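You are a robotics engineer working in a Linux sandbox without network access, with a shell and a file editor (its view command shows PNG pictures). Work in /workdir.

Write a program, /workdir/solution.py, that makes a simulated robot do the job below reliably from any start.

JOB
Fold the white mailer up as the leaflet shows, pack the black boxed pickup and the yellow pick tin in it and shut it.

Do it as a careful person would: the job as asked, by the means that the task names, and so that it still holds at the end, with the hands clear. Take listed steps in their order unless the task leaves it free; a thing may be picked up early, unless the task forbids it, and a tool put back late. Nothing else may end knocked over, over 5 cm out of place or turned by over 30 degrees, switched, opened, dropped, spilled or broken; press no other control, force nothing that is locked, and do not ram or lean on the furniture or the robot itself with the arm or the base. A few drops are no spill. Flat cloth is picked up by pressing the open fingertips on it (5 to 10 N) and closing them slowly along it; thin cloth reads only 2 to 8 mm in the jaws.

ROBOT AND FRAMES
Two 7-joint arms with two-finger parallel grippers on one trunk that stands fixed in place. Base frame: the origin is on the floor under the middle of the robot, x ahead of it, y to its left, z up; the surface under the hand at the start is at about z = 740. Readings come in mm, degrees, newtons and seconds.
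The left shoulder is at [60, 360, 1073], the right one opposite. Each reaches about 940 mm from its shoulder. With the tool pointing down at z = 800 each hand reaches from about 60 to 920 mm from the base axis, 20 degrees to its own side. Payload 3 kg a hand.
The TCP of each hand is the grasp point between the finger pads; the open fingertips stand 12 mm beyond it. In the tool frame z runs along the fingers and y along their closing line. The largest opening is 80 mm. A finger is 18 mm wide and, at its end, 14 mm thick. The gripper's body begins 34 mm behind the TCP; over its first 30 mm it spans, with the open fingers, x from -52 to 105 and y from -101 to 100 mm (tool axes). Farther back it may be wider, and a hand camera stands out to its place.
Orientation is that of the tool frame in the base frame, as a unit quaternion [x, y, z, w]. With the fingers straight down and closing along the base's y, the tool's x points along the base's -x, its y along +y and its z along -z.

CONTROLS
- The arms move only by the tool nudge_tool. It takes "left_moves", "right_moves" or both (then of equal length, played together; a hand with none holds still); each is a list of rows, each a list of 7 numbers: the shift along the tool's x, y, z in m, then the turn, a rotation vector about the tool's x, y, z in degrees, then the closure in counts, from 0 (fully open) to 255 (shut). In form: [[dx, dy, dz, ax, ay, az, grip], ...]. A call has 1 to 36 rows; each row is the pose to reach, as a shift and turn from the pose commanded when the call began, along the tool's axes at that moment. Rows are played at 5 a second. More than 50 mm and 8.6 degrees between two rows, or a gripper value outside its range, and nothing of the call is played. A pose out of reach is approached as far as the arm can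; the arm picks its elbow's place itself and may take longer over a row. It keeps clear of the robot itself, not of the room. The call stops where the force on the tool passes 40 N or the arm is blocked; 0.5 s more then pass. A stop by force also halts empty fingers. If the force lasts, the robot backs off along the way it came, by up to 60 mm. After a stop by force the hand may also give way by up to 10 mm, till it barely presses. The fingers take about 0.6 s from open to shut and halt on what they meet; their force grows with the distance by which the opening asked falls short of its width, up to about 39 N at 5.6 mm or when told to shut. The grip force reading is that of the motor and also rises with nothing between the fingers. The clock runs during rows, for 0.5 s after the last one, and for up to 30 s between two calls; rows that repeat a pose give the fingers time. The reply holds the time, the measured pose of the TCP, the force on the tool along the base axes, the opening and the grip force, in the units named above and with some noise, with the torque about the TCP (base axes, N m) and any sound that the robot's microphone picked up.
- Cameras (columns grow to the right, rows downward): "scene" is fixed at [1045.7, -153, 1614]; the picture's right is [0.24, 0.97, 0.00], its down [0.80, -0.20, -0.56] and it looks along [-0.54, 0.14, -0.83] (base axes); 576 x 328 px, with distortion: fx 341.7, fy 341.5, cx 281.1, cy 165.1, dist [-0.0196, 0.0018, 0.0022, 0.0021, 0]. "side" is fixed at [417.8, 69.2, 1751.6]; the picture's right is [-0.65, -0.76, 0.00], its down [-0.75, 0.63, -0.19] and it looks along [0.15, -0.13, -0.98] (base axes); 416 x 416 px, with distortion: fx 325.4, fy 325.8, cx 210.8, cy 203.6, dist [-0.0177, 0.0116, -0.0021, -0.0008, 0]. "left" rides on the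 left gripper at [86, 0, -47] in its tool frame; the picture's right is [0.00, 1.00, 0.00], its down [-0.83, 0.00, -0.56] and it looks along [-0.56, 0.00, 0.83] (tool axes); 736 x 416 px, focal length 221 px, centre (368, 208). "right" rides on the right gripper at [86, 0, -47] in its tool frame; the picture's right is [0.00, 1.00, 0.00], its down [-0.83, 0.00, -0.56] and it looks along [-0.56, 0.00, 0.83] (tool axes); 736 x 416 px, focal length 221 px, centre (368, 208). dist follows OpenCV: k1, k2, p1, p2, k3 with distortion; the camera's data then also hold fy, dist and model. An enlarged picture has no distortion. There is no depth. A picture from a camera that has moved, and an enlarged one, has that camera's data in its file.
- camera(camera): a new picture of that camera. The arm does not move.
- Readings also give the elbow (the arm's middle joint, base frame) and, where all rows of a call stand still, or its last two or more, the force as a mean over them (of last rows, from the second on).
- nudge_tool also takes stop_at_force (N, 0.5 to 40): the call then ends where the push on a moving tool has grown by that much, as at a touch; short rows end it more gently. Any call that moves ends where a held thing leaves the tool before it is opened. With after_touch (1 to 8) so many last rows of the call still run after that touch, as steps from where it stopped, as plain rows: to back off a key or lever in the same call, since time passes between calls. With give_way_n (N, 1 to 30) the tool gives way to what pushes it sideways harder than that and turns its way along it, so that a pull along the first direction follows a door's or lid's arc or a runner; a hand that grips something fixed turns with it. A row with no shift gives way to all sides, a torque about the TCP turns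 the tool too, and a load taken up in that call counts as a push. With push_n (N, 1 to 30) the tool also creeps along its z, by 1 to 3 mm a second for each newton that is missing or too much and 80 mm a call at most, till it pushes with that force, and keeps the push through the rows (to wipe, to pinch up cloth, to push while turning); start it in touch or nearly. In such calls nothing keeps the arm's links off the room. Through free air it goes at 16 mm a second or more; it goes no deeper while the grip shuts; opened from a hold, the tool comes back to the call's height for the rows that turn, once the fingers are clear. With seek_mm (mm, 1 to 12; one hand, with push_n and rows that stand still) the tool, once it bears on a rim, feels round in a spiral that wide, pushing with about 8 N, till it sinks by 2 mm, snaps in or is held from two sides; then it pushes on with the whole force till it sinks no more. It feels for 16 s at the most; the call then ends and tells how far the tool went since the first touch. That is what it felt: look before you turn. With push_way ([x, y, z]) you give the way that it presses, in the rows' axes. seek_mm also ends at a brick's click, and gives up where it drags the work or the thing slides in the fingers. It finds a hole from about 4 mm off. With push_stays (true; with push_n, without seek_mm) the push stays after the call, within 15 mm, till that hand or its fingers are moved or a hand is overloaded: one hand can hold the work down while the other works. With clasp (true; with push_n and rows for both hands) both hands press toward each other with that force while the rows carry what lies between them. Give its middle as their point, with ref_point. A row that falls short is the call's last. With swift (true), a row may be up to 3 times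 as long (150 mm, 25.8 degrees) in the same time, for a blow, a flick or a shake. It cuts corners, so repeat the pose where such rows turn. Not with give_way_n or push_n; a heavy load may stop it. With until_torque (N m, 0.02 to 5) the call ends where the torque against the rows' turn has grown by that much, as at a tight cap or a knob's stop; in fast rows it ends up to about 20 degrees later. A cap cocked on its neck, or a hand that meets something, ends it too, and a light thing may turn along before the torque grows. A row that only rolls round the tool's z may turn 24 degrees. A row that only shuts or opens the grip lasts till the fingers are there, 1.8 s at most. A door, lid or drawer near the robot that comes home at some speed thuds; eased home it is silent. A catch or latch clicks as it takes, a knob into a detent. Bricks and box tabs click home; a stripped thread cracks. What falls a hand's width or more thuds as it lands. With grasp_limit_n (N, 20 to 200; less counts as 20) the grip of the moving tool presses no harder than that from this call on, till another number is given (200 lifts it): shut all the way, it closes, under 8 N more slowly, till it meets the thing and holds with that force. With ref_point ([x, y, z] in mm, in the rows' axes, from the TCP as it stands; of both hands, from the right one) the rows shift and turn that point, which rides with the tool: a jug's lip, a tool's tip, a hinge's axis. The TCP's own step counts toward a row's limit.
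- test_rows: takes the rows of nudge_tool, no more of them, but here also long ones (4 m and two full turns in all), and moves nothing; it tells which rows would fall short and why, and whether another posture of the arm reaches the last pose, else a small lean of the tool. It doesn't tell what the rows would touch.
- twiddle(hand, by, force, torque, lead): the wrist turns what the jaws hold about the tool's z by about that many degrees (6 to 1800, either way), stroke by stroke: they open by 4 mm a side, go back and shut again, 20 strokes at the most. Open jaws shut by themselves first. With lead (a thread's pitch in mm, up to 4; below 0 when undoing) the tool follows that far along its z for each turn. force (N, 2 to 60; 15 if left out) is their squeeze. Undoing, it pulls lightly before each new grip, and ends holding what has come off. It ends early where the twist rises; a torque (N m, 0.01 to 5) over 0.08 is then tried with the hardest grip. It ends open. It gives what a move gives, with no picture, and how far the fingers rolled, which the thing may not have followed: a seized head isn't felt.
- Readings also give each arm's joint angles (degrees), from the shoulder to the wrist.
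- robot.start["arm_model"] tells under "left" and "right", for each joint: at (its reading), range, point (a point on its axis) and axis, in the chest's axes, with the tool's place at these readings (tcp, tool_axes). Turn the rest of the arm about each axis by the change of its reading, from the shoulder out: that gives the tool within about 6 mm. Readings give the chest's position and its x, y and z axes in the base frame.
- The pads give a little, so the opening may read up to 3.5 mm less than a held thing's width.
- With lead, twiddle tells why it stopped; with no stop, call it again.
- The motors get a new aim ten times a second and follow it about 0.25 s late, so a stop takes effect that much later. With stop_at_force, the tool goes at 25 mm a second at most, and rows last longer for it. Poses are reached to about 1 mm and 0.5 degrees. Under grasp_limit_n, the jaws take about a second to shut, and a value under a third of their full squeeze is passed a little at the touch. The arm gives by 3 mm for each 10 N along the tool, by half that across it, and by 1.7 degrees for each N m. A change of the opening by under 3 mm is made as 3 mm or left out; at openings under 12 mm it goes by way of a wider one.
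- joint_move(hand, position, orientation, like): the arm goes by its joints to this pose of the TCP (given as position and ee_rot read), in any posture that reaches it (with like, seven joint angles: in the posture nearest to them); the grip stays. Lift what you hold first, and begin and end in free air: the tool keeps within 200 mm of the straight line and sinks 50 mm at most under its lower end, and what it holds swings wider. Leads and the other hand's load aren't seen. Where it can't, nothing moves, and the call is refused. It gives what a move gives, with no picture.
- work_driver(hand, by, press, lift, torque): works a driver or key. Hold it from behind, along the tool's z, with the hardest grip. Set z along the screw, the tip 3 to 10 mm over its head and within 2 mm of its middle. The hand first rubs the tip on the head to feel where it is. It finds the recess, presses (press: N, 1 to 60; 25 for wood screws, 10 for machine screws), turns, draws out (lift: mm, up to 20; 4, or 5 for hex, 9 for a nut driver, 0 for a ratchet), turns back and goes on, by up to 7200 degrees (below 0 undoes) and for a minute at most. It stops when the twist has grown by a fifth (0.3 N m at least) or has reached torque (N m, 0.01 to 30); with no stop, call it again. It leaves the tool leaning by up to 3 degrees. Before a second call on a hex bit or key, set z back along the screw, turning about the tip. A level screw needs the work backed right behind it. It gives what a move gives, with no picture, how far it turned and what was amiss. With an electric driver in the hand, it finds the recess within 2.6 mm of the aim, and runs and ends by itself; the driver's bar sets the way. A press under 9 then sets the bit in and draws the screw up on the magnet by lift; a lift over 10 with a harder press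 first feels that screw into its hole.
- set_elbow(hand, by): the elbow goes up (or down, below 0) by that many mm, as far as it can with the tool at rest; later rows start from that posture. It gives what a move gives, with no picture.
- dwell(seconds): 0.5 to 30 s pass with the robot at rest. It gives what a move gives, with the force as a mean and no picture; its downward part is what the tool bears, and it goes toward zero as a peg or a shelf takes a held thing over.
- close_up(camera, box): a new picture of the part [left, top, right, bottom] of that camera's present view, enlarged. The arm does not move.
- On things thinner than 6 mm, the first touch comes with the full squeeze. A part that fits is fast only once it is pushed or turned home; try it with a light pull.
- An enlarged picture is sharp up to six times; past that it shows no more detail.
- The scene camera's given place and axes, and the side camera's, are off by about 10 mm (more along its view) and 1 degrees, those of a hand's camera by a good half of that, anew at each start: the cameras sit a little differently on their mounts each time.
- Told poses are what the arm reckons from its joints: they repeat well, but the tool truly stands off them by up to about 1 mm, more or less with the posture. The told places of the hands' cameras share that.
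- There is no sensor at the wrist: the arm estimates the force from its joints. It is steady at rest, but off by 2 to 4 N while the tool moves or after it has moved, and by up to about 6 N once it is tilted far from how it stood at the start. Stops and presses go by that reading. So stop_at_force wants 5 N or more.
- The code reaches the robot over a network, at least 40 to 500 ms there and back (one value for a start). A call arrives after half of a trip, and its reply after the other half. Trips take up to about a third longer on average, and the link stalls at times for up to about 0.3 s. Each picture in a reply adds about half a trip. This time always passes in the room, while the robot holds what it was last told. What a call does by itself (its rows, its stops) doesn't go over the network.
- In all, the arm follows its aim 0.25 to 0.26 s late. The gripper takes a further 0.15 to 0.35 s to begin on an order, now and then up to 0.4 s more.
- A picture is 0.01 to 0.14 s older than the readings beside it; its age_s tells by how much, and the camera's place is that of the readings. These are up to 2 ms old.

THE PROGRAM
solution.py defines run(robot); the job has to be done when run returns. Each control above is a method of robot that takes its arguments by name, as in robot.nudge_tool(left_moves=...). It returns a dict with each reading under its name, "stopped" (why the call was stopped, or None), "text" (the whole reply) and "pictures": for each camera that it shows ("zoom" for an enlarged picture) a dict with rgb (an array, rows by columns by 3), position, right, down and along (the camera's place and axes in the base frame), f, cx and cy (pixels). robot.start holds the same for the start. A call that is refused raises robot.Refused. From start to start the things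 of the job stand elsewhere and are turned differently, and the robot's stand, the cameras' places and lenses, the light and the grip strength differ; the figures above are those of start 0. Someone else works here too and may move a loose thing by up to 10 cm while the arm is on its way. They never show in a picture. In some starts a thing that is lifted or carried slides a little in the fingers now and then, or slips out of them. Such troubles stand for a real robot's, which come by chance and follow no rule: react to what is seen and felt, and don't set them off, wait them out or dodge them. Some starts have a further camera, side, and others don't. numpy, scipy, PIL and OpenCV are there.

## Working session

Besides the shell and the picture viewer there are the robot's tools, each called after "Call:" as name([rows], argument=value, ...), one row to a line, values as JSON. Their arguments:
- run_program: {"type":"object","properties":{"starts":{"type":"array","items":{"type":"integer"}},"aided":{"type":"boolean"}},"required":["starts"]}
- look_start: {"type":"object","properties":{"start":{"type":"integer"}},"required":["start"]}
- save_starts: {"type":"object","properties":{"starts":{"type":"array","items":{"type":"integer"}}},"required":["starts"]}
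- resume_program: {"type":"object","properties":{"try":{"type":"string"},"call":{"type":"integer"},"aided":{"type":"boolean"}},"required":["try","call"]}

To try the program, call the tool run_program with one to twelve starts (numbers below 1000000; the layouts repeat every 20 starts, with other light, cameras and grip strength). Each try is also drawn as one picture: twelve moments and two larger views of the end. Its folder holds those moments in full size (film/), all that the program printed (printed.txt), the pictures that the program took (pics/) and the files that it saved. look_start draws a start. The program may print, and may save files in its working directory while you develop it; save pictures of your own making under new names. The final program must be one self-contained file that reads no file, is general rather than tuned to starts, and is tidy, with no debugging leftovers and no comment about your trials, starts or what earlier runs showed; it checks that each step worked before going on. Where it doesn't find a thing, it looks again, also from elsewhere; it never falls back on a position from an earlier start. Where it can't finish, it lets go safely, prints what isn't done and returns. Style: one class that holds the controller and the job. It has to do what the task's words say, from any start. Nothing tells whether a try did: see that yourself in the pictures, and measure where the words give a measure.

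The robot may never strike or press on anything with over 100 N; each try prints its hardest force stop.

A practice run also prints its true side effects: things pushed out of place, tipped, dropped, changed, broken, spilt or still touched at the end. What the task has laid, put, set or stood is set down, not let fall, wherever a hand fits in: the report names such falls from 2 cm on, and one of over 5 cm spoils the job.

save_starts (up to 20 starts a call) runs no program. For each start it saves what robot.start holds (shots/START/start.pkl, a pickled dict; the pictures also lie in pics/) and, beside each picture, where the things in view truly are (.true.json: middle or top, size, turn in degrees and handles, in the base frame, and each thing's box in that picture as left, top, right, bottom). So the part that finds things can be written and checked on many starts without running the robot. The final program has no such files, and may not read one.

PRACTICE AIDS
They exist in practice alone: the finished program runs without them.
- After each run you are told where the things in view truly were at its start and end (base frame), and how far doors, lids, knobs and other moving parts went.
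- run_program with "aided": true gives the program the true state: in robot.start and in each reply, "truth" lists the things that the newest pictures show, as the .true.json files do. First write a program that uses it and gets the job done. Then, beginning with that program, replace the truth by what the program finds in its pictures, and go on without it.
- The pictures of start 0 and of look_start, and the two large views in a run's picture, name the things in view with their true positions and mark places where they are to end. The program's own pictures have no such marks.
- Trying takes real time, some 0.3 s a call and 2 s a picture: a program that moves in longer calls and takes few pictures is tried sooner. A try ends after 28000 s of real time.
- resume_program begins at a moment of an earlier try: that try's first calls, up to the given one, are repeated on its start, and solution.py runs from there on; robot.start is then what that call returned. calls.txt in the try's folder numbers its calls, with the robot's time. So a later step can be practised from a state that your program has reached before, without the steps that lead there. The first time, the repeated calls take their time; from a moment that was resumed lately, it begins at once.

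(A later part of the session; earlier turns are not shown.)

View /workdir/runs/108_start105/film.png

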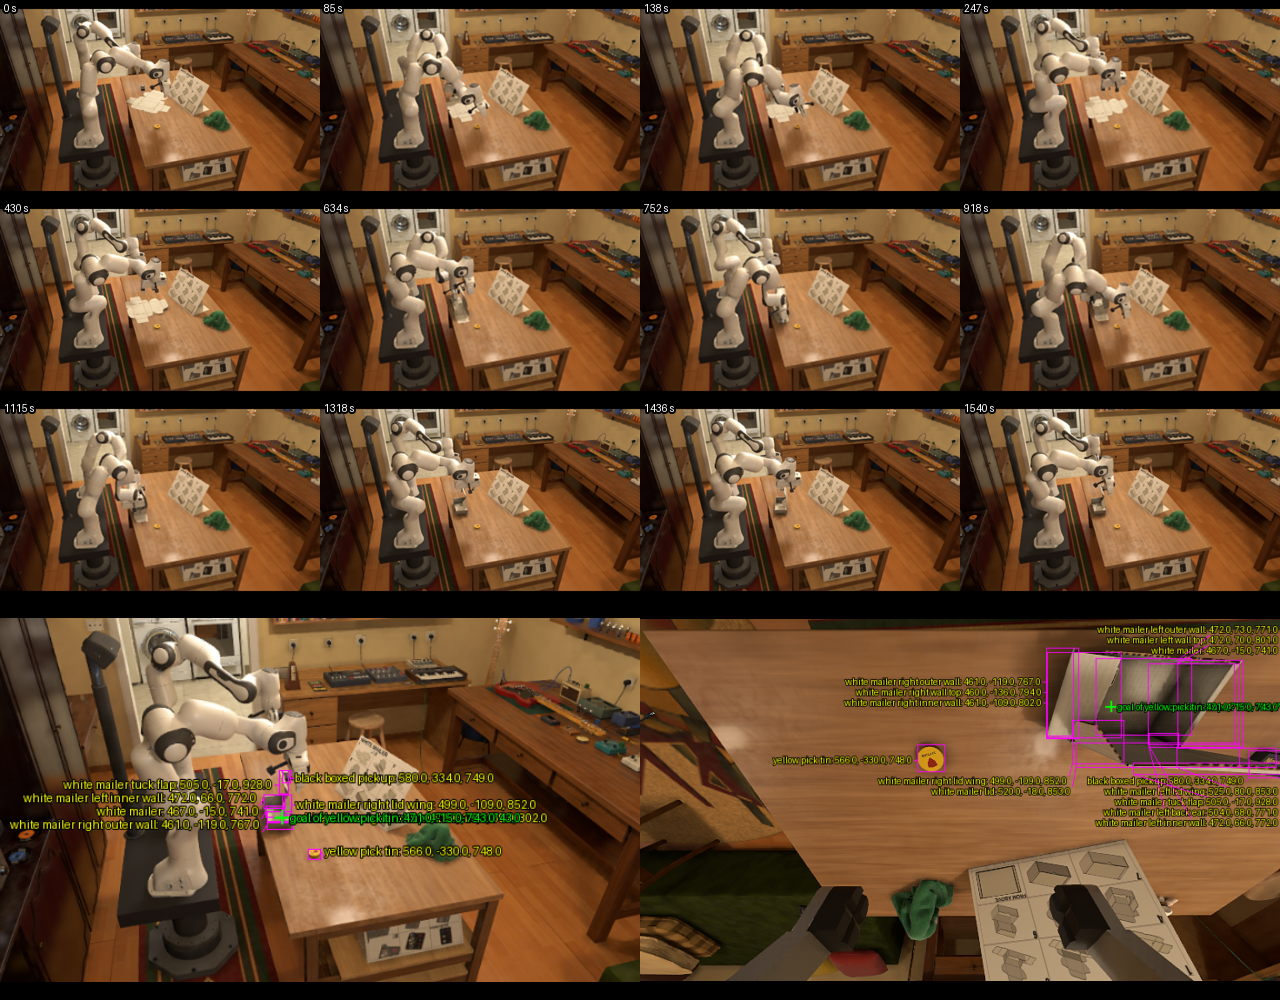

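```bash
cd /workdir && cat src/c_control.py
```

```text
class MailerPacker:
    """The controller and the job."""

    def __init__(self, robot):
        self.robot = robot
        self.reading = dict(robot.start)
        self.clicks = 0
        self.sent = {hand: self.pose(hand) for hand in HANDS}
        self.parked = set(HANDS)
        self.pinching = set()
        self.carrying = set()
        self.entered = {}  # hand: the posture in which it began its work
        self.shunned = []  # such postures from which the work was out of reach
        self.mount = {hand: np.zeros(6) for hand in HANDS}
        self.origin, self.yaw = vec(480, 0, TABLE), -90
        self.angles = dict.fromkeys(HINGES, 0.0)
        self.support = 1  # the share of the mailer's outline that the last look confirmed
        self.near, self.far = 0, 2000  # the stretch of x that is known to be free table
        self.berth = None  # where the mailer was put to be worked on
        self.items = {}  # name: (position, yaw) of what lies on the table
        self.obstacle = None  # an item that kept a hand from its work
        self.tabs = dict.fromkeys(HANDS, 0)
        self.delivered, self.packed = set(), set()

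    # ------------------------------------------------------------ readings and frames

    def call(self, control, **arguments):
        try:
            reply = getattr(self.robot, control)(**arguments)
        except self.robot.Refused as refusal:
            raise RuntimeError(f"{control} was refused: {refusal}") from refusal
        self.reading.update(reply)
        self.clicks += sum(line.count("click") for line in reply["text"].splitlines() if "heard" in line)
        return reply

    def wait(self, seconds):
        self.call("dwell", seconds=seconds)

    def pose(self, hand):
        return (np.array(self.reading[hand + "_position"], float),
                Rotation.from_quat(self.reading[hand + "_ee_rot"]).as_matrix(),
                float(np.clip(self.reading[hand + "_width"], 0, 80)))

    def joints(self, hand):
        return np.array(self.reading[hand + "_joint angles"], float)

    def lift_force(self, hand):
        return self.reading[hand + "_force"][2]

    @property
    def axes(self):
        return turn(UP, self.yaw)

    def at(self, point, rotation, opening, contact=TIP):
        """The pose that puts a point of the tool on a point of the box frame."""
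        rotation = self.axes @ rotation
        return self.origin + self.axes @ point - rotation @ contact, rotation, opening

    def where(self, hand, contact=TIP):
        """Where a point of the tool is in the box frame."""
        position, rotation, _ = self.pose(hand)
        return (position + rotation @ contact - self.origin) @ self.axes

    # ------------------------------------------------------------ moves

    def rows(self, ways, step, turn_step):
        """Cut the hands' ways into rows that slow down where a hand sinks toward the table."""
        rows = {hand: [] for hand in ways}
        last = {hand: self.sent[hand] for hand in ways}
        for poses in zip(*ways.values()):
            goal = dict(zip(ways, poses))
            cuts = max((fractions(last[hand], goal[hand], step, turn_step) for hand in ways), key=len)
            for hand in ways:
                high, low = (hand_height(*pose[:2], goal[hand][2]) for pose in (last[hand], goal[hand]))
                if low < 60 and high - low > 6:
                    longest, cuts = cuts[0], [0]
                    while cuts[-1] < 1:
                        sink = max(6, 0.4 * (high + (low - high) * cuts[-1] - 20))
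                        cuts.append(min(1, cuts[-1] + min(longest, sink / (high - low))))
                    cuts = cuts[1:]
            for hand in ways:
                rows[hand] += [(*pose, goal[hand][2]) for pose in blend(last[hand], goal[hand], cuts)]
            last = goal
        return rows

    def check_rows(self, rows, pressing):
        """Refuse rows that would drive a hand into the table or into the other hand."""
        for hand, poses in rows.items():
            floor = -14 if pressing else min(0.5, hand_height(*self.sent[hand]) - 3)
            if min(hand_height(*pose) for pose in poses) < floor:
                raise RuntimeError("the move would hit the table")
            others = rows.get(OTHER[hand], [self.sent[OTHER[hand]]] * len(poses))
            least = min(-3, hand_gap(self.sent[hand], self.sent[OTHER[hand]]) - 1)
            if min(hand_gap(a, b) for a, b in zip(poses[::-2], others[::-2])) < least:
                raise RuntimeError("the hands would meet")

    def move(self, ways, step=45, turn_step=8, tolerant=False, **options):
        """Move one or both hands through poses.  Tells whether they got through without a stop.

        A stop that was not asked for is an error, unless the move is tolerant.
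        """
        rows = self.rows(ways, step, turn_step)
        self.check_rows(rows, step <= 3)
        lead, done, restarts = next(iter(rows.values())), 0, 0
        while done < len(lead):
            count, moves = min(36, len(lead) - done), {}
            for hand, poses in rows.items():
                position, rotation, _ = self.sent[hand]
                moves[hand] = [[*(p - position) @ rotation / 1000, *rotvec(rotation.T @ r), 255 * (1 - opening / 80)]
                               for p, r, opening in poses[done:done + count]]
                count = next((i for i, row in enumerate(moves[hand]) if np.linalg.norm(row[3:6]) > 150), count)
            reply = self.call("nudge_tool", **options,
                              **{hand + "_moves": np.array(moves[hand][:count]).tolist() for hand in rows})
            stop = reply["stopped"]
            if "out of reach" in reply["text"]:
                stop = stop or "a pose was out of reach"
                self.shunned += [self.entered[hand] for hand in rows if hand in self.entered]
            if stop and "in row" in stop:
                count = int(np.clip(int(stop.split("in row")[1].split()[0].strip(":,")), 1, count))
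            for hand, poses in rows.items():
                reached = poses[done + count - 1]
                self.sent[hand] = (*self.pose(hand)[:2], reached[2]) if stop else reached
            if not stop:
                done += count
            elif "left the tool" in stop and restarts < 4:
                done, restarts = done + count - 1, restarts + 1
            elif tolerant or ("stop_at_force" in options and "as much as was asked" in stop):
                return False
            else:
                raise RuntimeError(stop)
        return True

    def go(self, hand, poses, **options):
        return self.move({hand: poses}, **options)

    def touch(self, hand, pose, force):
        """Creep toward a pose until the hand meets something."""
        self.go(hand, [pose], step=1.4, stop_at_force=force)

    def rise(self, hand, height, step=5):
        position, rotation, opening = self.sent[hand]
        self.go(hand, [(position + height * UP, rotation, opening)] * 3, step=step, tolerant=True)
        self.sent[hand] = (*self.pose(hand)[:2], opening)

    def bear_down(self, hand, force):
        """Press down, and keep pressing while the other hand works."""
        _, rotation, opening = self.sent[hand]
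        reply = self.call("nudge_tool", push_n=force, push_stays=True, push_way=(-UP @ rotation).tolist(),
                          **{hand + "_moves": [[0] * 6 + [255 * (1 - opening / 80)]] * 3})
        self.sent[hand] = (*self.pose(hand)[:2], opening)
        if reply["stopped"]:
            raise RuntimeError(reply["stopped"])

    def sweep_gap(self, hand, start, end):
        """How much nearer to things than at its ends a hand comes on the straight way between two postures."""
        card, boxes = card_points(self.angles, self.origin, self.axes), hand_boxes(80)
        gaps = [min(box_distance(boxes, (card - p) @ r), hand_height(p, r, 80) - 20, self.leaflet_gap(p, r) + 30)
                for p, r, *_ in (arm_frames(hand, joints) for joints in np.linspace(start, end, 13))]
        return min(gaps) - min(50, gaps[0], gaps[-1])

    def swing_arm(self, hand, position, rotation, joints, detours=2):
        """Go by the joints to a pose in free air; by way of a higher pose where the way is tight or refused."""
        reply, start = None, self.joints(hand)
        if not detours or self.sweep_gap(hand, start, joints) > -5:
            try:
                reply = self.call("joint_move", hand=hand, position=position.tolist(), like=joints.tolist(),
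                                  orientation=Rotation.from_matrix(rotation).as_quat().tolist())
            except RuntimeError:
                if not detours:
                    raise
        if reply is None:
            halfway, middle = (start + joints) / 2, (self.sent[hand][0] + position) / 2
            middle = vec(max(middle[0], 450), middle[1], max(middle[2] + 40, TABLE + 300))
            lowest, attitude = arm_frames(hand, halfway)[:2]
            for point in np.linspace(lowest, middle, 6):
                halfway = track(hand, halfway, point, attitude)
            self.swing_arm(hand, middle, attitude, halfway, detours - 1)
            return self.swing_arm(hand, position, rotation, joints, detours - 1)
        if reply["stopped"]:
            position, rotation, _ = self.pose(hand)
        self.sent[hand] = (position, rotation, self.sent[hand][2])
        if reply["stopped"]:
            raise RuntimeError(reply["stopped"])

    # ------------------------------------------------------------ ways through free air

    def item_points(self, names=(PICKUP, TIN)):
        points = [item_outline(name) @ turn(UP, yaw).T + position + ITEM_SIZE[name][2] * UP
                  for name, (position, yaw) in self.items.items() if name in names]
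        return np.vstack(points + [np.zeros((0, 3))])

    def items_met(self, poses):
        return [name for name in self.items
                if min(box_distance(hand_boxes(o), (self.item_points([name]) - p) @ r) for p, r, o in poses) < 4]

    def ease(self, hand, poses):
        """Above 0 where an arm goes through poses with room to spare."""
        slacks = [] if self.items_met(poses) else [course[1] for course in courses(hand, poses)]
        return min(3 * (max(slacks, default=-np.inf) - 8), 15 - max(cramp(hand, pose[0]) for pose in poses))

    def leaflet_gap(self, position, rotation):
        """The hand's gap to the leaflet's stand, which leans away from the end of the free table."""
        points = hand_points(80) @ rotation.T + position
        return (self.far + 0.6 * (points[:, 2] - TABLE) - points[:, 0]).min()

    def station(self, hand, rotation):
        """A place beside the work where a hand can turn freely."""
        x = min(max(self.origin[0] + 150, 570), 620, self.far - 60)
        return vec(x, self.origin[1] - 300 * SIDE[hand], TABLE + 108 - hand_height(TABLE * UP, rotation, 80))

    def route(self, hand, joints, opening, away, reversible=False):
        """The clearest way from a posture to the station: (want of clearance, waypoints, last posture).

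        It begins with the shift `away`.  A reversible way also brings the arm back to that posture.
        """
        start, rotation = arm_frames(hand, joints)[:2]
        station, first, side = self.station(hand, rotation), start + self.axes @ away, SIDE[hand]
        card = card_points(self.angles, self.origin, self.axes)
        things, boxes = np.vstack([card[card[:, 2] > TABLE + 8], self.item_points()]), hand_boxes(opening)
        other = arm_shape(OTHER[hand], self.joints(OTHER[hand]))
        other_pose = (*other[:2], self.sent[OTHER[hand]][2])
        detours = [vec(0, 0), vec(0, -120 * side), vec(max(0, station[0] - first[0]), 0)]
        detours += [self.axes @ vec(u * side, v) for u, v in ((130, 45), (120, 0), (80, -80), (200, 0), (300, 0))]
        best = (np.inf,)
        for height in (90, 45, 150, 230, 300):
            for detour in detours:
                raised = vec(*first[:2], max(first[2], TABLE + height))
                way = [first, raised, raised + detour, vec(*station[:2], max(raised[2], station[2])), station]
                path = [p for a, b in zip([start] + way, way)
                        for p in np.linspace(a, b, int(np.linalg.norm(b - a) / 30) + 2)[1:]]
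                posture, want = joints, 0
                for position in path:
                    before, posture = posture, track(hand, posture, position, rotation)
                    out = min(1, np.linalg.norm(position - start) / 60)
                    spare = min(hand_gap((position, rotation, opening), other_pose) - 10 * out,
                                forearm_gap(arm_shape(hand, posture), other) - 30,
                                2 * (joint_slack(posture) - 4), 20 - np.abs(posture - before).max(),
                                0.5 * (max(cramp(hand, start), 40) + 2 - cramp(hand, position)),
                                box_distance(boxes, (things - position) @ rotation) - 8 * out + 2,
                                self.leaflet_gap(position, rotation) + 15 * (1 - out))
                    want = max(want, -out * spare)
                    if want >= best[0]:
                        break
                else:
                    for error in (-1.5, 1.5) * reversible:
                        back = posture + error * np.array([1, 0, -1, 0, 0, 0, 0])
                        for position in path[::-1] + [start]:
                            back = track(hand, back, position, rotation)
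                        want = max(want, np.abs(back - joints).max() - 8)
                    best = min(best, (want, way, posture), key=lambda option: option[0])
                if best[0] <= 0.5:
                    return best
        return best

    def enter(self, ways, away=vec(0, 0), partner=()):
        """Bring a hand to the first pose of the best of some ways, each (hand, poses); tells which.

        The arm's posture is chosen to suit the rest of the way, and to leave room
        for the other hand on the ways in `partner`.
        """
        options, obstacles = [], []
        for index, (hand, poses) in enumerate(ways):
            met = self.items_met(poses)
            obstacles += met
            if met:
                continue
            other = OTHER[hand]
            jobs = [courses(other, job) for job in partner]
            cramped = max(cramp(hand, pose[0]) for pose in poses)
            for course in courses(hand, poses):
                _, slack, swivel, shapes = course
                if jobs:
                    merit = min(max([course_merit(c, shapes[-1]) for c in job], default=-99) for job in jobs)
                    merit += 0.3 * min(3 * (slack - 4), 45) - 0.1 * abs(swivel - 20)
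                else:
                    merit = course_merit(course, arm_shape(other, self.joints(other)))
                merit -= 0.8 * cramped + 0.01 * abs(poses[0][0][1] + 200 * SIDE[hand])
                merit -= 40 * sum(np.abs(course[0] - joints).max() < 15 for joints in self.shunned)
                options.append((merit, index, course[0]))
        if not options:
            self.obstacle = obstacles[0] if obstacles else None
            raise RuntimeError("no arm gets there")
        best = (-np.inf,)
        for merit, index, joints in sorted(options, key=lambda option: -option[0])[:6]:
            if merit > best[0]:
                hand, poses = ways[index]
                want, way, posture = self.route(hand, joints, poses[0][2], away, reversible=True)
                best = max(best, (merit - 3 * want, index, joints, way, posture), key=lambda option: option[0])
        _, index, joints, way, posture = best
        hand, poses = ways[index]
        self.entered[hand] = joints
        _, rotation, opening = poses[0]
        self.swing_arm(hand, way[-1], rotation, posture)
        self.parked.discard(hand)
        self.go(hand, [(position, rotation, opening) for position in way[-2::-1]] + poses[:1])
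        return index

    def park(self, hand, away=vec(0, 0), tolerant=False):
        _, rotation, opening = self.sent[hand]
        way = self.route(hand, self.joints(hand), opening, away)[1]
        self.go(hand, [(position, rotation, opening) for position in way], tolerant=tolerant)
        if hand_height(*self.pose(hand)) < 60:
            raise RuntimeError(f"the {hand} hand does not get away from the table")
        self.parked.add(hand)

    def release(self, hand):
        """Open the jaws a little from what they carry."""
        position, rotation, opening = self.pose(hand)
        self.go(hand, [(position, rotation, min(80, opening + 8))] * 5, grasp_limit_n=200, tolerant=True)
        self.carrying.discard(hand)

    def free_hands(self):
        """Let go of whatever is held and take both hands to their stations, the holding one last."""
        for hand in sorted(set(HANDS) - self.parked, key=lambda h: (h in self.pinching, -self.pose(h)[0][2])):
            position, rotation, opening = self.pose(hand)
            gripping = opening > 1.5 and self.reading[hand + "_grip_force"] > 5
            if hand in self.carrying:
                if gripping:
                    lowest = position - (hand_height(position, rotation, opening) - 8) * UP
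                    self.go(hand, [(lowest, rotation, 0)], step=2.5, stop_at_force=6, tolerant=True)
                self.release(hand)
                self.rise(hand, 30)
            elif hand in self.pinching:
                self.go(hand, [(position, rotation, 30)] * 5, tolerant=True)
                self.rise(hand, 45, 10)
            elif gripping:
                self.go(hand, [(position + 4 * UP, rotation, min(80, opening + 12))] * 5, step=3, tolerant=True)
                self.rise(hand, 20)
            else:
                self.rise(hand, 14)
            try:
                back = 70 if self.angles[f"{hand} lid wing"] > 45 else 15
                self.park(hand, vec(0, -back * (hand in self.pinching)))
            except RuntimeError:
                self.rise(hand, max(20, TABLE + 250 - self.pose(hand)[0][2]), 20)
                self.park(hand, tolerant=True)
            self.pinching.discard(hand)
```

```bash
cd /workdir && export PYTHONPATH=dev:$PYTHONPATH; python3 dev/cl.py 108_start105 426 448 right ROW RWT RIW RBE RFE BW FW lid RLW; echo; python3 dev/cl.py 108_start105 426 443 left; grep -n "" runs/108_start105/log.txt | sed -n '/roll_wall left/,/roll_wall right/p' | cut -c1-400 | head -20; ls runs/108_start105 | head -60 | tr '\n' ' '
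```

```text
429 joint  p [200.2  23.7 305.6] F [1.9 1.1 0.5] w29.9 g0.0 RIW=12.4 RBE=82.9 RFE=88.6 lid=7.7 RLW=0.0 
430 nudge l p [200.4  23.6 305.7] F [1.8 0.9 0.2] w29.9 g0.0 RBE=82.9 RFE=88.6 BW=87.9 FW=90.0 lid=7.7 
431 nudge l p [200.4  23.6 305.6] F [ 1.7  1.  -0.1] w29.9 g0.0 RBE=82.9 RFE=88.6 BW=87.9 FW=90.0 lid=7.7 
432 nudge l p [200.4  23.5 305.7] F [ 1.8  0.9 -0.1] w29.9 g0.0 RBE=82.9 RFE=88.6 BW=88.0 FW=90.0 lid=7.9 
433 nudge l p [200.3  23.3 305.8] F [ 1.8  0.9 -0.1] w29.9 g0.0 RBE=82.9 RFE=88.6 BW=88.0 FW=90.0 lid=7.9 
434 joint  p [306.5 135.5 108.5] F [2. 0. 0.] w29.9 g0.1 RBE=82.9 RFE=88.6 BW=88.0 FW=90.2 lid=7.9 
435 nudge r p [177.7 124.5  74.7] F [ 1.5 -0.2  0.7] w11.9 g0.1 RIW=12.5 RBE=82.9 BW=88.0 FW=90.2 lid=7.9 RLW=0.0 
436 nudge r p [178.6  95.4  74.9] F [ 1.3 -0.9  1.5] w11.9 g0.0 RWT=-1.3 RIW=12.5 RBE=82.9 BW=88.0 FW=90.2 RLW=0.0 
437 nudge r p [234.3  -3.3   1.9] F [ 3.  -0.7  0.4] w11.9 g0.2 ROW=0.3 RWT=-1.3 RIW=12.5 BW=88.1 FW=90.2 lid=7.9 
438 nudge r p [227.2  -2.6   2.4] F [ 3.3 -0.1  0.7] w11.9 g0.0 ROW=0.3 RWT=-1.3 RIW=12.5 BW=88.1 FW=90.2 lid=7.9 
439 nudge r p [134.2  -3.3 101.9] F [3.9 0.6 1.4] w50.2 g0.0 ROW=50.7 RWT=14.5 RIW=57.3 RBE=84.8 RFE=88.6 FW=90.1 RLW=0.0 
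440 nudge r p [89.  -3.4 52.1] F [ 1.7 -0.1  4.4] w80.1 g0.0 ROW=78.7 RWT=11.3 RIW=109.9 RBE=88.2 RFE=88.7 FW=89.9 RLW=-0.5 
441 nudge r p [88.2 -2.4 46.6] F [-6.6 -5.  33.6] w80.1 g0.4 ROW=80.2 RWT=5.1 RIW=118.0 RBE=90.4 RFE=91.6 FW=90.0 RLW=-0.5 
442 nudge r p [74.2 -2.  40.9] F [-0.   1.4  3.7] w32.1 g0.8 ROW=86.8 RWT=7.5 RIW=128.1 RBE=89.2 RFE=89.2 FW=89.8 RLW=-0.5 STOP
443 nudge r p [75.2 -2.5 54.6] F [ 3.2 -1.4 -1.3] w32.0 g1.0 ROW=86.0 RWT=5.7 RIW=114.2 RBE=89.1 RFE=89.2 FW=89.7 RLW=-0.5 
444 nudge r p [305.5 136.9 111. ] F [ 2.2  0.2 -0.2] w31.6 g0.1 RBE=84.1 RFE=87.9 BW=88.7 FW=91.0 lid=8.1 
445 nudge l p [305.3 137.  110.9] F [ 2.3  0.1 -0.2] w31.6 g0.0 RBE=84.1 RFE=87.9 BW=88.7 FW=91.0 lid=8.2 
446 nudge l p [305.3 137.  110.9] F [ 2.1  0.1 -0.1] w31.6 g0.1 RBE=84.1 RFE=87.9 BW=88.7 FW=91.0 lid=8.1 
447 nudge l p [305.3 137.1 110.9] F [1.5 0.5 0.4] w31.6 g0.0 ROW=42.5 RWT=0.6 RIW=68.1 RBE=84.1 RFE=87.9 RLW=-0.5 
448 joint  p [305.4 137.  110.9] F [1.8 1.1 0.5] w31.6 g0.1 ROW=42.5 RWT=0.6 RIW=68.1 RBE=84.1 RFE=87.9 lid=8.1 RLW=-0.5 

429 joint  p [-292.9  163.7  107.9] F [-0.8  1.1 -0.9] w21.6 g0.0 
430 nudge l p [-68.4 -54.   74.7] F [-1.6 -0.4 -0.3] w35.5 g0.2 
431 nudge l p [-67.6 -54.9  36.1] F [-1.4  0.1 -1.3] w35.5 g0.1 
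432 nudge l p [-67.7 -54.9  36.2] F [-1.4  0.1 -1.3] w2.9 g25.8 
433 nudge l p [-67.6 -54.8  36.2] F [-4.6 -2.4 10.2] w2.9 g25.8 
434 joint  p [-67.5 -54.6  36.1] F [-4.3 -1.5  9. ] w2.9 g26.2 
435 nudge r p [-67.4 -54.5  36.1] F [-3.8 -1.5  9.6] w2.9 g26.1 
436 nudge r p [-67.4 -54.5  36.1] F [-3.1 -1.2  8.7] w2.9 g26.0 
437 nudge r p [-67.3 -54.5  36.1] F [-3.3 -1.1  9.4] w2.9 g26.1 
438 nudge r p [-67.3 -54.4  36.1] F [-3.3 -0.8  9.6] w2.9 g25.6 
439 nudge r p [-67.2 -54.4  36.1] F [-1.1 -0.3  9.3] w2.9 g26.1 
440 nudge r p [-67.3 -54.6  36. ] F [-2.  -1.  12.1] w2.9 g26.1 
441 nudge r p [-67.3 -54.5  36. ] F [-1.   0.9 10.9] w2.9 g26.6 
442 nudge r p [-64.1 -54.4  35.7] F [-0.3  1.4  0.3] w2.9 g26.4 STOP
443 nudge r p [-64.3 -54.3  35.8] F [-2.6  1.2  0.2] w2.9 g26.3 
42:#390 roll_wall left
43:  heard: click, click
44:    latch w10/F2/z22/55 w17/F-1/z22/50 w18/F-2/z22/56 w17/F2/z20/59 w17/F11/z18/70 w17/F14/z17/81** w18/F-2/z18/81** w22/F-2/z18/80** w22/F16/z16/87** w22/F22/z16/89**
45:  >25 467,-37,-87 FW=90 BW=87 TF=21 LOW=89 LWT=90 LIW=89 q0.92 LBE:89!
46:#428 roll_wall right
calls.pkl calls.txt film film.png log.txt look001.pkl look002.pkl look003.pkl look004.pkl look005.pkl look006.pkl look007.pkl look008.pkl look009.pkl look010.pkl look011.pkl look012.pkl look013.pkl look014.pkl look015.pkl look016.pkl look017.pkl look018.pkl look019.pkl look020.pkl look021.pkl look022.pkl look023.pkl look024.pkl look025.pkl look026.pkl look027.pkl look028.pkl look029.pkl look030.pkl look031.pkl look032.pkl look033.pkl look034.pkl look035.pkl look036.pkl pics printed.txt solution.py 
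```

```bash
cd /workdir && cat dev/aid.py dev/bx.py dev/res.py; cat src/d_look.py
```

```text
# ======================= practice layer (not part of the final program)
import pickle, time, builtins
np.set_printoptions(precision=1, suppress=True, linewidth=170)
DRY = False
def print(*a):
    with open('log.txt', 'a') as f: f.write(' '.join(str(x) for x in a) + '\n')
def short(k): return k if k == 'lid' else ''.join(w[0] for w in k.split()).upper()
def brief(A, ref): return ' '.join('%s=%.0f' % (short(k), v) for k, v in A.items() if abs(v - ref.get(k, 0)) > 2.5)
TRUE = {'black boxed pickup': PICKUP, 'yellow pick tin': TIN}
class Dev(MailerPacker):
    op = ''
    def __init__(s, robot):
        s.T = {}; s.A = dict.fromkeys(HINGES, 0.); s.piv = {}; s.fresh = set(); s.n = 0; s.shown = {}; s.calls = 0; s.hinges = ()
        super().__init__(robot); s.take(robot.start)
    def take(s, r):
        for t in r.get('truth') or []:
            k = t['name'].replace('white mailer ', ''); s.T[k] = t; s.fresh.add(k)
            if 'now' in t and k in s.A: s.A[k] = t['now']; s.piv[k] = t['pivot']
    def call(s, control, **kw):
        r = super().call(control, **kw); s.take(r); s.calls += 1
        if not DRY:
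            with open('calls.pkl', 'ab') as f: pickle.dump(dict(n=s.calls, op=s.op, control=control, kw=kw, reply={k: v for k, v in r.items() if k != 'pictures'}, state={k: v for k, v in s.__dict__.items() if k in KEEP}), f)
        if r.get('stopped') and 'as much as' not in r['stopped'] and 'left the tool' not in r['stopped']: print('  STOP', s.calls, r['stopped'][11:80].replace('the force on the tool passed its limit at', ''))
        for l in r['text'].splitlines():
            if 'heard' in l: print('  ' + l[:60])
            if 'out of reach' in l: print('  SHORT', s.calls, l[:260])
        return r
    def side_views(s, *a, **k):
        v = super().side_views(*a, **k)
        if not DRY and s.T: s.call('camera', camera='scene')
        return v
    def lookout(s, *a):
        super().lookout(*a); s.piv = {}; s.fresh = set()
    def truth(s):
        t = s.T['white mailer']; c = vec(*t['centre'][:2], TABLE); yaw = t['yaw']; T = panel_frames(s.A); A = [vec(0, 0)]; B = [c]
        for k, p in s.piv.items():
            par, d, e, _ = PANELS[k]
            if 'wing' not in k and (par == 'base' or par in s.piv): A.append(T[par][0] @ (d * e + vec(0, -83.5 * ('front ear' in k) + 83.5 * ('back ear' in k), CARD / 2)) + T[par][1]); B.append(p)
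        if len(A) > 5 and t['tilt'] < 2:
            A = np.array(A) @ [1, 1j, 0]; B = np.array(B) @ [1, 1j, 0]; z = np.vdot(A - A.mean(), B - B.mean()); z /= abs(z); o = B.mean() - z * A.mean()
            c = vec(o.real, o.imag, TABLE); yaw = np.degrees(np.angle(z))
        return c, yaw
    def save(s, kind, views, **more):
        s.n += 1; keep = ('hand', 'position', 'axes', 'f', 'centre', 'tool')
        V = [{**{k: v[k] for k in keep}, 'png': cv2.imencode('.png', v['rgb'])[1]} for v in views]
        pickle.dump(dict(kind=kind, views=V, state={k: getattr(s, k) for k in KEEP}, true=s.T and (*s.truth(), dict(s.A)), T=s.T, fresh=s.fresh, time=s.reading['time'], **more), open('look%03d.pkl' % s.n, 'wb'))
    def survey(s):
        if not DRY: return super().survey()
        s.overview(275); s.origin, s.yaw = s.truth(); s.side_views(); x = card_points(s.angles, s.origin, s.axes)[:, 0]; import os; s.near, s.far = x.min() + 8, x.max() + float(os.environ.get('FAR', 5)); s.locate_items([], list(ITEM_SIZE))
    def fit(s, views, hinges):
        if DRY: s.angles = {k: np.float64(v) for k, v in s.angles.items()}; s.yaw = np.float64(s.yaw); return True
        s.save('fit', views, hinges=hinges); s.saved = True; return super().fit(views, hinges)
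    saved = False
    def adopt(s, views, state, *least):
        if not s.saved: s.save('adopt', views, result=state)
        s.saved = False; ok = super().adopt(views, state, *least); note = ' q%.2f' % outline_support(views, state) + ('' if ok else ' BAD')
        if s.T:
            c, yaw = s.truth(); e = state[:2] - c[:2]
            if np.abs(e).max() > 2.2 or abs(state[2] - yaw) > 1.2: note += ' ERR %s %.1f' % (e, state[2] - yaw)
            note += ''.join(' %s:%.0f!' % (short(k), s.A[k]) for k in s.A if k in s.fresh and abs(s.A[k] - s.angles[k]) > 4)
        print('  >%d %.0f,%.0f,%.0f' % (s.n, *s.origin[:2], s.yaw), brief(s.angles, s.shown) + note); s.shown = {k: v if abs(v - s.shown.get(k, 0)) > 2.5 else s.shown.get(k, 0) for k, v in s.angles.items()}
        return ok
    def true_item(s, k): t = s.T[k]; return vec(*t['centre'][:2], TABLE), t['yaw']
    def locate_items(s, views, names):
        if DRY: s.items.update({name: s.true_item(k) for k, name in TRUE.items() if name in names}); return
        s.save('items', views, names=names); super().locate_items(views, names); out = []
        for k, name in TRUE.items():
            if name not in names: continue
            if name not in s.items: out.append(name + ' MISSING')
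            elif k in s.T: out.append('%s err %s %.0f' % (name, (s.items[name][0] - s.true_item(k)[0])[:2], ((s.items[name][1] - s.T[k]['yaw'] + 90) % 180 - 90) * (name == PICKUP)))
            else: out.append('%s %s' % (name, s.items[name][0][:2]))
        print('  items%d' % s.n, *out)
    def shows_inside(s, view, name):
        if DRY: return True
        s.save('inside', [view]); r = super().shows_inside(view, name); print('  inside%d' % s.n, name, r); return r
    def measure_table(s, views):
        was = s.near, s.far; s.save('table', views); super().measure_table(views); t = s.T.get('mailer leaflet')
        print('  table %.0f..%.0f (card %.0f..%.0f)' % (s.near, s.far, *was), t and [(vec(*t['centre'][:2]) + turn(UP, t['yaw']) @ vec(k * 210, -96))[:2] for k in (-1, 1)])
    def route(s, hand, joints, opening, away, reversible=False):
        r = super().route(hand, joints, opening, away, reversible)
        if r[0] > 6 and not reversible: print('  ROUTE', hand, '%.0f' % r[0], s.where(hand))
        return r
    def check_rows(s, rows, pressing):
        super().check_rows(rows, pressing)
        if DRY:
            q = {h: s.joints(h) for h in HANDS}; worst = np.array([200., 200, 200, 200])
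            for i in range(len(next(iter(rows.values())))):
                for h in rows: q[h] = track(h, q[h], *rows[h][i][:2])
                if i % 3 == 0: worst = np.minimum(worst, [forearm_gap(*[arm_shape(h, q[h]) for h in HANDS]), min(joint_slack(q[h]) for h in rows), min(s.leaflet_gap(*rows[h][i][:2]) for h in rows), min(box_distance(hand_boxes(rows[h][i][2]), (s.item_points() - rows[h][i][0]) @ rows[h][i][1]) for h in rows) + 99 * (s.op in ('pack', 'set_aside'))])
            if (worst < [25, 3, -12, 3]).any(): print('  TIGHT', s.op, h, 'fore %.0f joint %.0f leaflet %.0f item %.0f' % tuple(worst))
    def latch_wall(s, hand):
        go = s.go; out = []
        def told(h, poses, **k):
            r = go(h, poses, **k); out.append('w%.0f/F%.0f/z%.0f' % (s.reading[h + '_width'], s.lift_force(h), s.where(h)[2]) + ('/%.0f' % s.A[side_wall(hand)[1]] if s.T else '') + '*' * s.clicks)
            if DRY: s.clicks = 2; s.reading[h + "_position"] = s.reading[h + "_position"] + 8 * UP
            return r
        s.go = told
        try: super().latch_wall(hand)
        finally:
            del s.go
            if not DRY: print('    latch', *out[1:11])
KEEP = ('berth', 'origin', 'yaw', 'angles', 'mount', 'near', 'far', 'items', 'tabs', 'packed', 'support')
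_make_view = make_view
def make_view(picture, *a): return {} if DRY else {**_make_view(picture, *a), 'rgb': picture['rgb']}
def logged(name):
    def f(s, *a):
        s.op = name; print('#%d' % s.calls, name, *[x for x in a if isinstance(x, str)], *([a[0][-1][0][:2]] if name in ('slide', 'drag') else [])); return getattr(MailerPacker, name)(s, *a)
    setattr(Dev, name, f)
for name in 'set_aside draw_back drag slide curl crease_front_wall fold_back_wall fold_front_wall fold_ear roll_wall pack fold_wing shut'.split(): logged(name)
def run(robot):
    b = Dev(robot); b.run(); print('END %.0f s cpu %.0f' % (b.reading['time'], time.process_time()))
"python3 dev/bx.py run first last [hinges]: both hands in the box frame and the true place of the mailer and the items"
import sys; sys.path.insert(0,'/workdir/dev'); from cl import *
for c in calls(sys.argv[1]):
    r=c['reply']; s=c['state']
    if not int(sys.argv[2])<=c['n']<=int(sys.argv[3]) or 'left_position' not in r: continue
    Z=Rotation.from_euler('z',s['yaw'],degrees=True).as_matrix(); o=[]
    for hand in ('left','right'):
        R=Rotation.from_quat(r[hand+'_ee_rot']).as_matrix()
        if hand+'_moves' in c['kw'] or c['kw'].get('hand')==hand: o+=[hand[0],((np.array(r[hand+'_position'])+R[:,2]*11.6-s['origin'])@Z).round(),'w%.0f F%.0f'%(r[hand+'_width'],r[hand+'_force'][2])]
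    if not o: continue
    T={t['name']:t for t in r.get('truth') or []}; m=T.get('white mailer')
    its=['%s%s'%(k.split()[-1],((np.array(t['centre'])-s['origin'])@Z).round()) for k,t in T.items() if k.split()[-1] in sys.argv[4:]]
    print(c['n'],c['control'][:5],*o,m and '%.0f,%.0f,%.0f'%(*m['centre'][:2],m['yaw']),*['%s=%.0f'%(short(k[13:]),t['now']) for k,t in T.items() if 'now' in t and short(k[13:]) in sys.argv[4:]],*its,(r.get('stopped') or '')[:70],*[l for l in r['text'].splitlines() if 'heard' in l])
"python3 dev/res.py run call < body : builds solution.py that restores the state at that call and runs body(b)"
import sys,pickle,base64,subprocess,textwrap
sys.path.insert(0,'/workdir/dev'); from cl import calls
c=[c for c in calls(sys.argv[1]) if c['n']==int(sys.argv[2])][0]
open('/tmp/extra.py','w').write(f'''
import base64
def run(robot):
    b = Dev(robot); b.__dict__.update(pickle.loads(base64.b64decode({base64.b64encode(pickle.dumps(c['state']))!r}))); b.calls = {c['n']}
    try:
{textwrap.indent(sys.stdin.read(),' '*8)}
    except RuntimeError as e: print('ERROR', e)
    print('END %.0f' % b.reading['time'])
''')
subprocess.run(['sh','/workdir/dev/mk.sh','see','/tmp/extra.py'])
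    # ------------------------------------------------------------ looking

    def lookout(self, hand, camera, away, tilt):
        """Put a hand's camera on a point, looking down and back against the level direction `away`."""
        rotation = lean(away, tilt) @ downward(away)
        pose = (camera - rotation @ CAMERA, rotation)
        if len(fractions(self.sent[hand], pose, 12, 3)) == 1:
            return
        other = arm_shape(OTHER[hand], self.joints(OTHER[hand]))
        options = courses(hand, [pose])
        if not options:
            raise RuntimeError(f"the {hand} camera does not get to its place")
        self.swing_arm(hand, *pose, max(options, key=lambda course: course_merit(course, other))[0])
        self.wait(0.5)

    def view(self, hand, points=None):
        """A picture of a hand's camera; with points, enlarged to the part that holds them."""
        position, rotation, _ = self.pose(hand)
        if points is None:
            picture = self.call("camera", camera=hand)["pictures"][hand]
        else:
            whole = self.robot.start["pictures"][hand]
            camera = {"position": position + rotation @ CAMERA, "axes": CAMERA_AXES @ rotation.T,
                      "f": whole["f"], "centre": np.array([whole["cx"], whole["cy"]])}
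            pixels = project(camera, points)
            size = np.array(whole["rgb"].shape[1::-1])
            half = size * np.clip(((np.ptp(pixels, axis=0) + 40) / size).max(), 0.55, 1) / 2
            middle = np.clip((pixels.min(0) + pixels.max(0)) / 2, half, size - half)
            box = np.array([middle - half, middle + half])
            picture = self.call("close_up", camera=hand, box=box.astype(int).ravel().tolist())["pictures"]["zoom"]
        return make_view(picture, hand, rotation, self.near, self.far)

    def overview(self, x, y=0, height=370):
        """Pictures of the whole table from the robot's side."""
        for hand in sorted(HANDS, key=lambda h: -SIDE[h] * self.sent[h][0][1]):
            self.lookout(hand, vec(x, y - 260 * SIDE[hand], TABLE + height), vec(-1, 0), 0)
        return [self.view(hand) for hand in HANDS]

    def side_views(self, hinges=(), shift=0, height=340):
        """Pictures of the mailer from its left and its right, with room for these hinges to be open."""
        points = np.vstack([card_points(angles, self.origin, self.axes)
                            for angles in (self.angles, {**self.angles, **dict.fromkeys(hinges, 0)})])
        middle = self.origin + vec(shift + 60 * (self.angles["back wall"] < 45), 0, height)
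        for hand, side in SIDE.items():
            self.lookout(hand, np.maximum(middle + side * vec(35, -300), vec(310, -np.inf)), vec(0, -side), 15)
        return [self.view(hand, points) for hand in HANDS]

    def corrected(self, views):
        return [remount(view, self.mount[view["hand"]]) for view in views]

    def state(self):
        return np.r_[self.origin[:2], self.yaw, [self.angles[name] for name in HINGES], *self.mount.values()]

    def adopt(self, views, state, least=0.55):
        """Believe a state if the pictures confirm enough of its outline.  Tells whether they do."""
        support = outline_support(views, state)
        if support < least:
            return False
        self.support = support
        self.origin, self.yaw = vec(*state[:2], TABLE), (state[2] + 270) % 360 - 270
        self.angles = dict(zip(HINGES, state[3:]))
        self.mount = dict(zip(HANDS, state[-12:].reshape(2, 6)))
        return True

    def fit(self, views, hinges):
        """Fit the mailer's place and folds, with more and more doubt in what was expected."""
        expected = self.state()
        shifted = search_mailer(views, expected, 40, 5, np.arange(-16, 17, 4))
        best = fit_mailer(views, shifted, hinges)
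        for start, doubted in ((expected, hinges), (None, HINGES), (expected, HINGES)):
            support = outline_support(views, best)
            if support > np.clip(self.support - 0.1, 0.66, 0.82):
                break
            other = fit_mailer(views, best if start is None else start, doubted)
            if likeness(views, other) > likeness(views, best) + 150 and outline_support(views, other) > support + 0.05:
                best = other
        return self.adopt(views, best)

    def locate_items(self, views, names):
        """Find items on the free table around the mailer, each in the view that shows it best."""
        views, frames = self.corrected(views), stacked_frames(self.angles, self.origin, self.axes)
        places = grid(vec((self.near + self.far) / 2, self.origin[1], TABLE), 620, 8)
        places = places[(places[:, 0] > self.near) & (places[:, 0] < self.far)]
        for name in names:
            spots = []
            for view in views:
                beside = {**view, name: np.where(silhouette(view, frames), np.float32(0.3), view[name])}
                spots.append((*spot_item(beside, name, places), view))
            contrast, position, yaw, view = max(
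                spots, key=lambda spot: spot[0] - np.linalg.norm(spot[1] - spot[3]["position"]) / 1000)
            if contrast > 0.5:
                self.items[name] = trace_item(view, name, position, yaw)

    def measure_table(self, views):
        """Find the table's near edge, and the first thing beyond the blank."""
        xs = np.arange(self.near - 120, self.far + 160, 2)
        places = np.array([[vec(x, self.origin[1] + y, TABLE) for y in range(-300, 301, 4)] for x in xs])
        seen, sharp = sharp_places(self.corrected(views), stacked_frames(self.angles, self.origin, self.axes), places)
        for position, _ in self.items.values():
            seen &= np.linalg.norm(places - position, axis=2) > 80
        seen, sharp = seen.sum(1), (sharp & seen).sum(1)
        edge = xs[((sharp > np.maximum(0.5 * seen, 20)) | (seen < 20)) & (xs < self.near + 60)]
        things = xs[((sharp > 5) | (seen < 50)) & (xs > self.far - 30)]
        self.near = edge[-1] - 6 if len(edge) else xs[0]
        self.far = things[0] + 4 if len(things) else xs[-1]

    def survey(self):
        """Find the blank and the items, and learn from the blank how the cameras sit on their mounts."""
        for x, y, height in ((275, 0, 370), (275, 0, 430), (380, -60, 400), (230, 60, 400)):
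            views = self.overview(x, y, height)
            rough = search_mailer(views, self.state(), 380, 14, np.arange(-180, 180, 8))
            if self.adopt(views, fit_mailer(views, rough, calibrate=True)):
                both = views + self.side_views()
                if self.adopt(both, fit_mailer(both, np.r_[self.state()[:-12], np.zeros(12)], calibrate=True), 0.7):
                    break
        else:
            raise RuntimeError("the mailer is not to be seen")
        sides = [self.view(hand) for hand in HANDS]
        stretch = card_points(self.angles, self.origin, self.axes)[:, 0]
        self.near, self.far = stretch.min(), stretch.max() + 5
        self.locate_items(views, list(ITEM_SIZE))
        self.measure_table(sides)
        if len(self.items) < len(ITEM_SIZE):
            self.find_items()

    def look(self, *hinges):
        """Measure the mailer's place and folds; the named hinges may be far from what is expected."""
        if self.angles["back wall"] > 45:
            hinges += ("back wall", "tuck flap")
        for shift, height in ((0, 340), (-70, 390), (60, 390)):
            if self.fit(self.side_views(hinges, shift, height), hinges):
                return
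            whole = [self.view(hand) for hand in HANDS]
            moved = search_mailer(whole, self.state(), 150, 8, np.arange(-48, 49, 8))
            if self.adopt(whole, fit_mailer(whole, moved, hinges)) and self.fit(self.side_views(hinges), hinges):
                return
        raise RuntimeError("the mailer is not to be seen as it should be")

    def find_items(self):
        """Look for the items that are still on the table, from further places if need be."""
        self.items = {}
        for shift, y, height in ((40, 0, 370), (150, -70, 400), (-20, 70, 420)):
            wanted = [name for name in ITEM_SIZE if name not in {*self.packed, *self.items}]
            if wanted:
                self.locate_items(self.overview(max(self.near + shift, 200), self.origin[1] + y, height), wanted)

    def shows_inside(self, view, name):
        """Whether a view from above shows an item in the box: the tin by its colour, the pickup by its print."""
        view, = self.corrected([view])
        floor = np.array([[vec(u, v, 19) for u in range(-70, 71)] for v in range(-47, 48)])
        pixels = project(view, self.origin + floor @ self.axes.T)
        light, yellow = sample(view["light"], pixels), sample(view[TIN], pixels) > 0.5
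        tin = cv2.morphologyEx(yellow.astype(np.uint8), cv2.MORPH_OPEN, np.ones((7, 7)))
        if name == TIN:
            return tin.sum() > 400
        letters = light > 1.35 * cv2.morphologyEx(light, cv2.MORPH_OPEN, np.ones((13, 13)))
        return np.sum(letters & (cv2.dilate(tin, np.ones((21, 21))) == 0)) > 450

    def lies_inside(self, name):
        """Look into the box from above, and from a second place if the item does not show."""
        self.lookout("left", vec(self.origin[0], self.origin[1] + 380, TABLE + 340), vec(0, 1), 0)
        for u in (60, 110):
            self.lookout("right", self.origin + self.axes @ vec(u, -15, 340), self.axes[:, 0], 0)
            if self.shows_inside(self.view("right", card_points(self.angles, self.origin, self.axes)), name):
                return True
        return False
```

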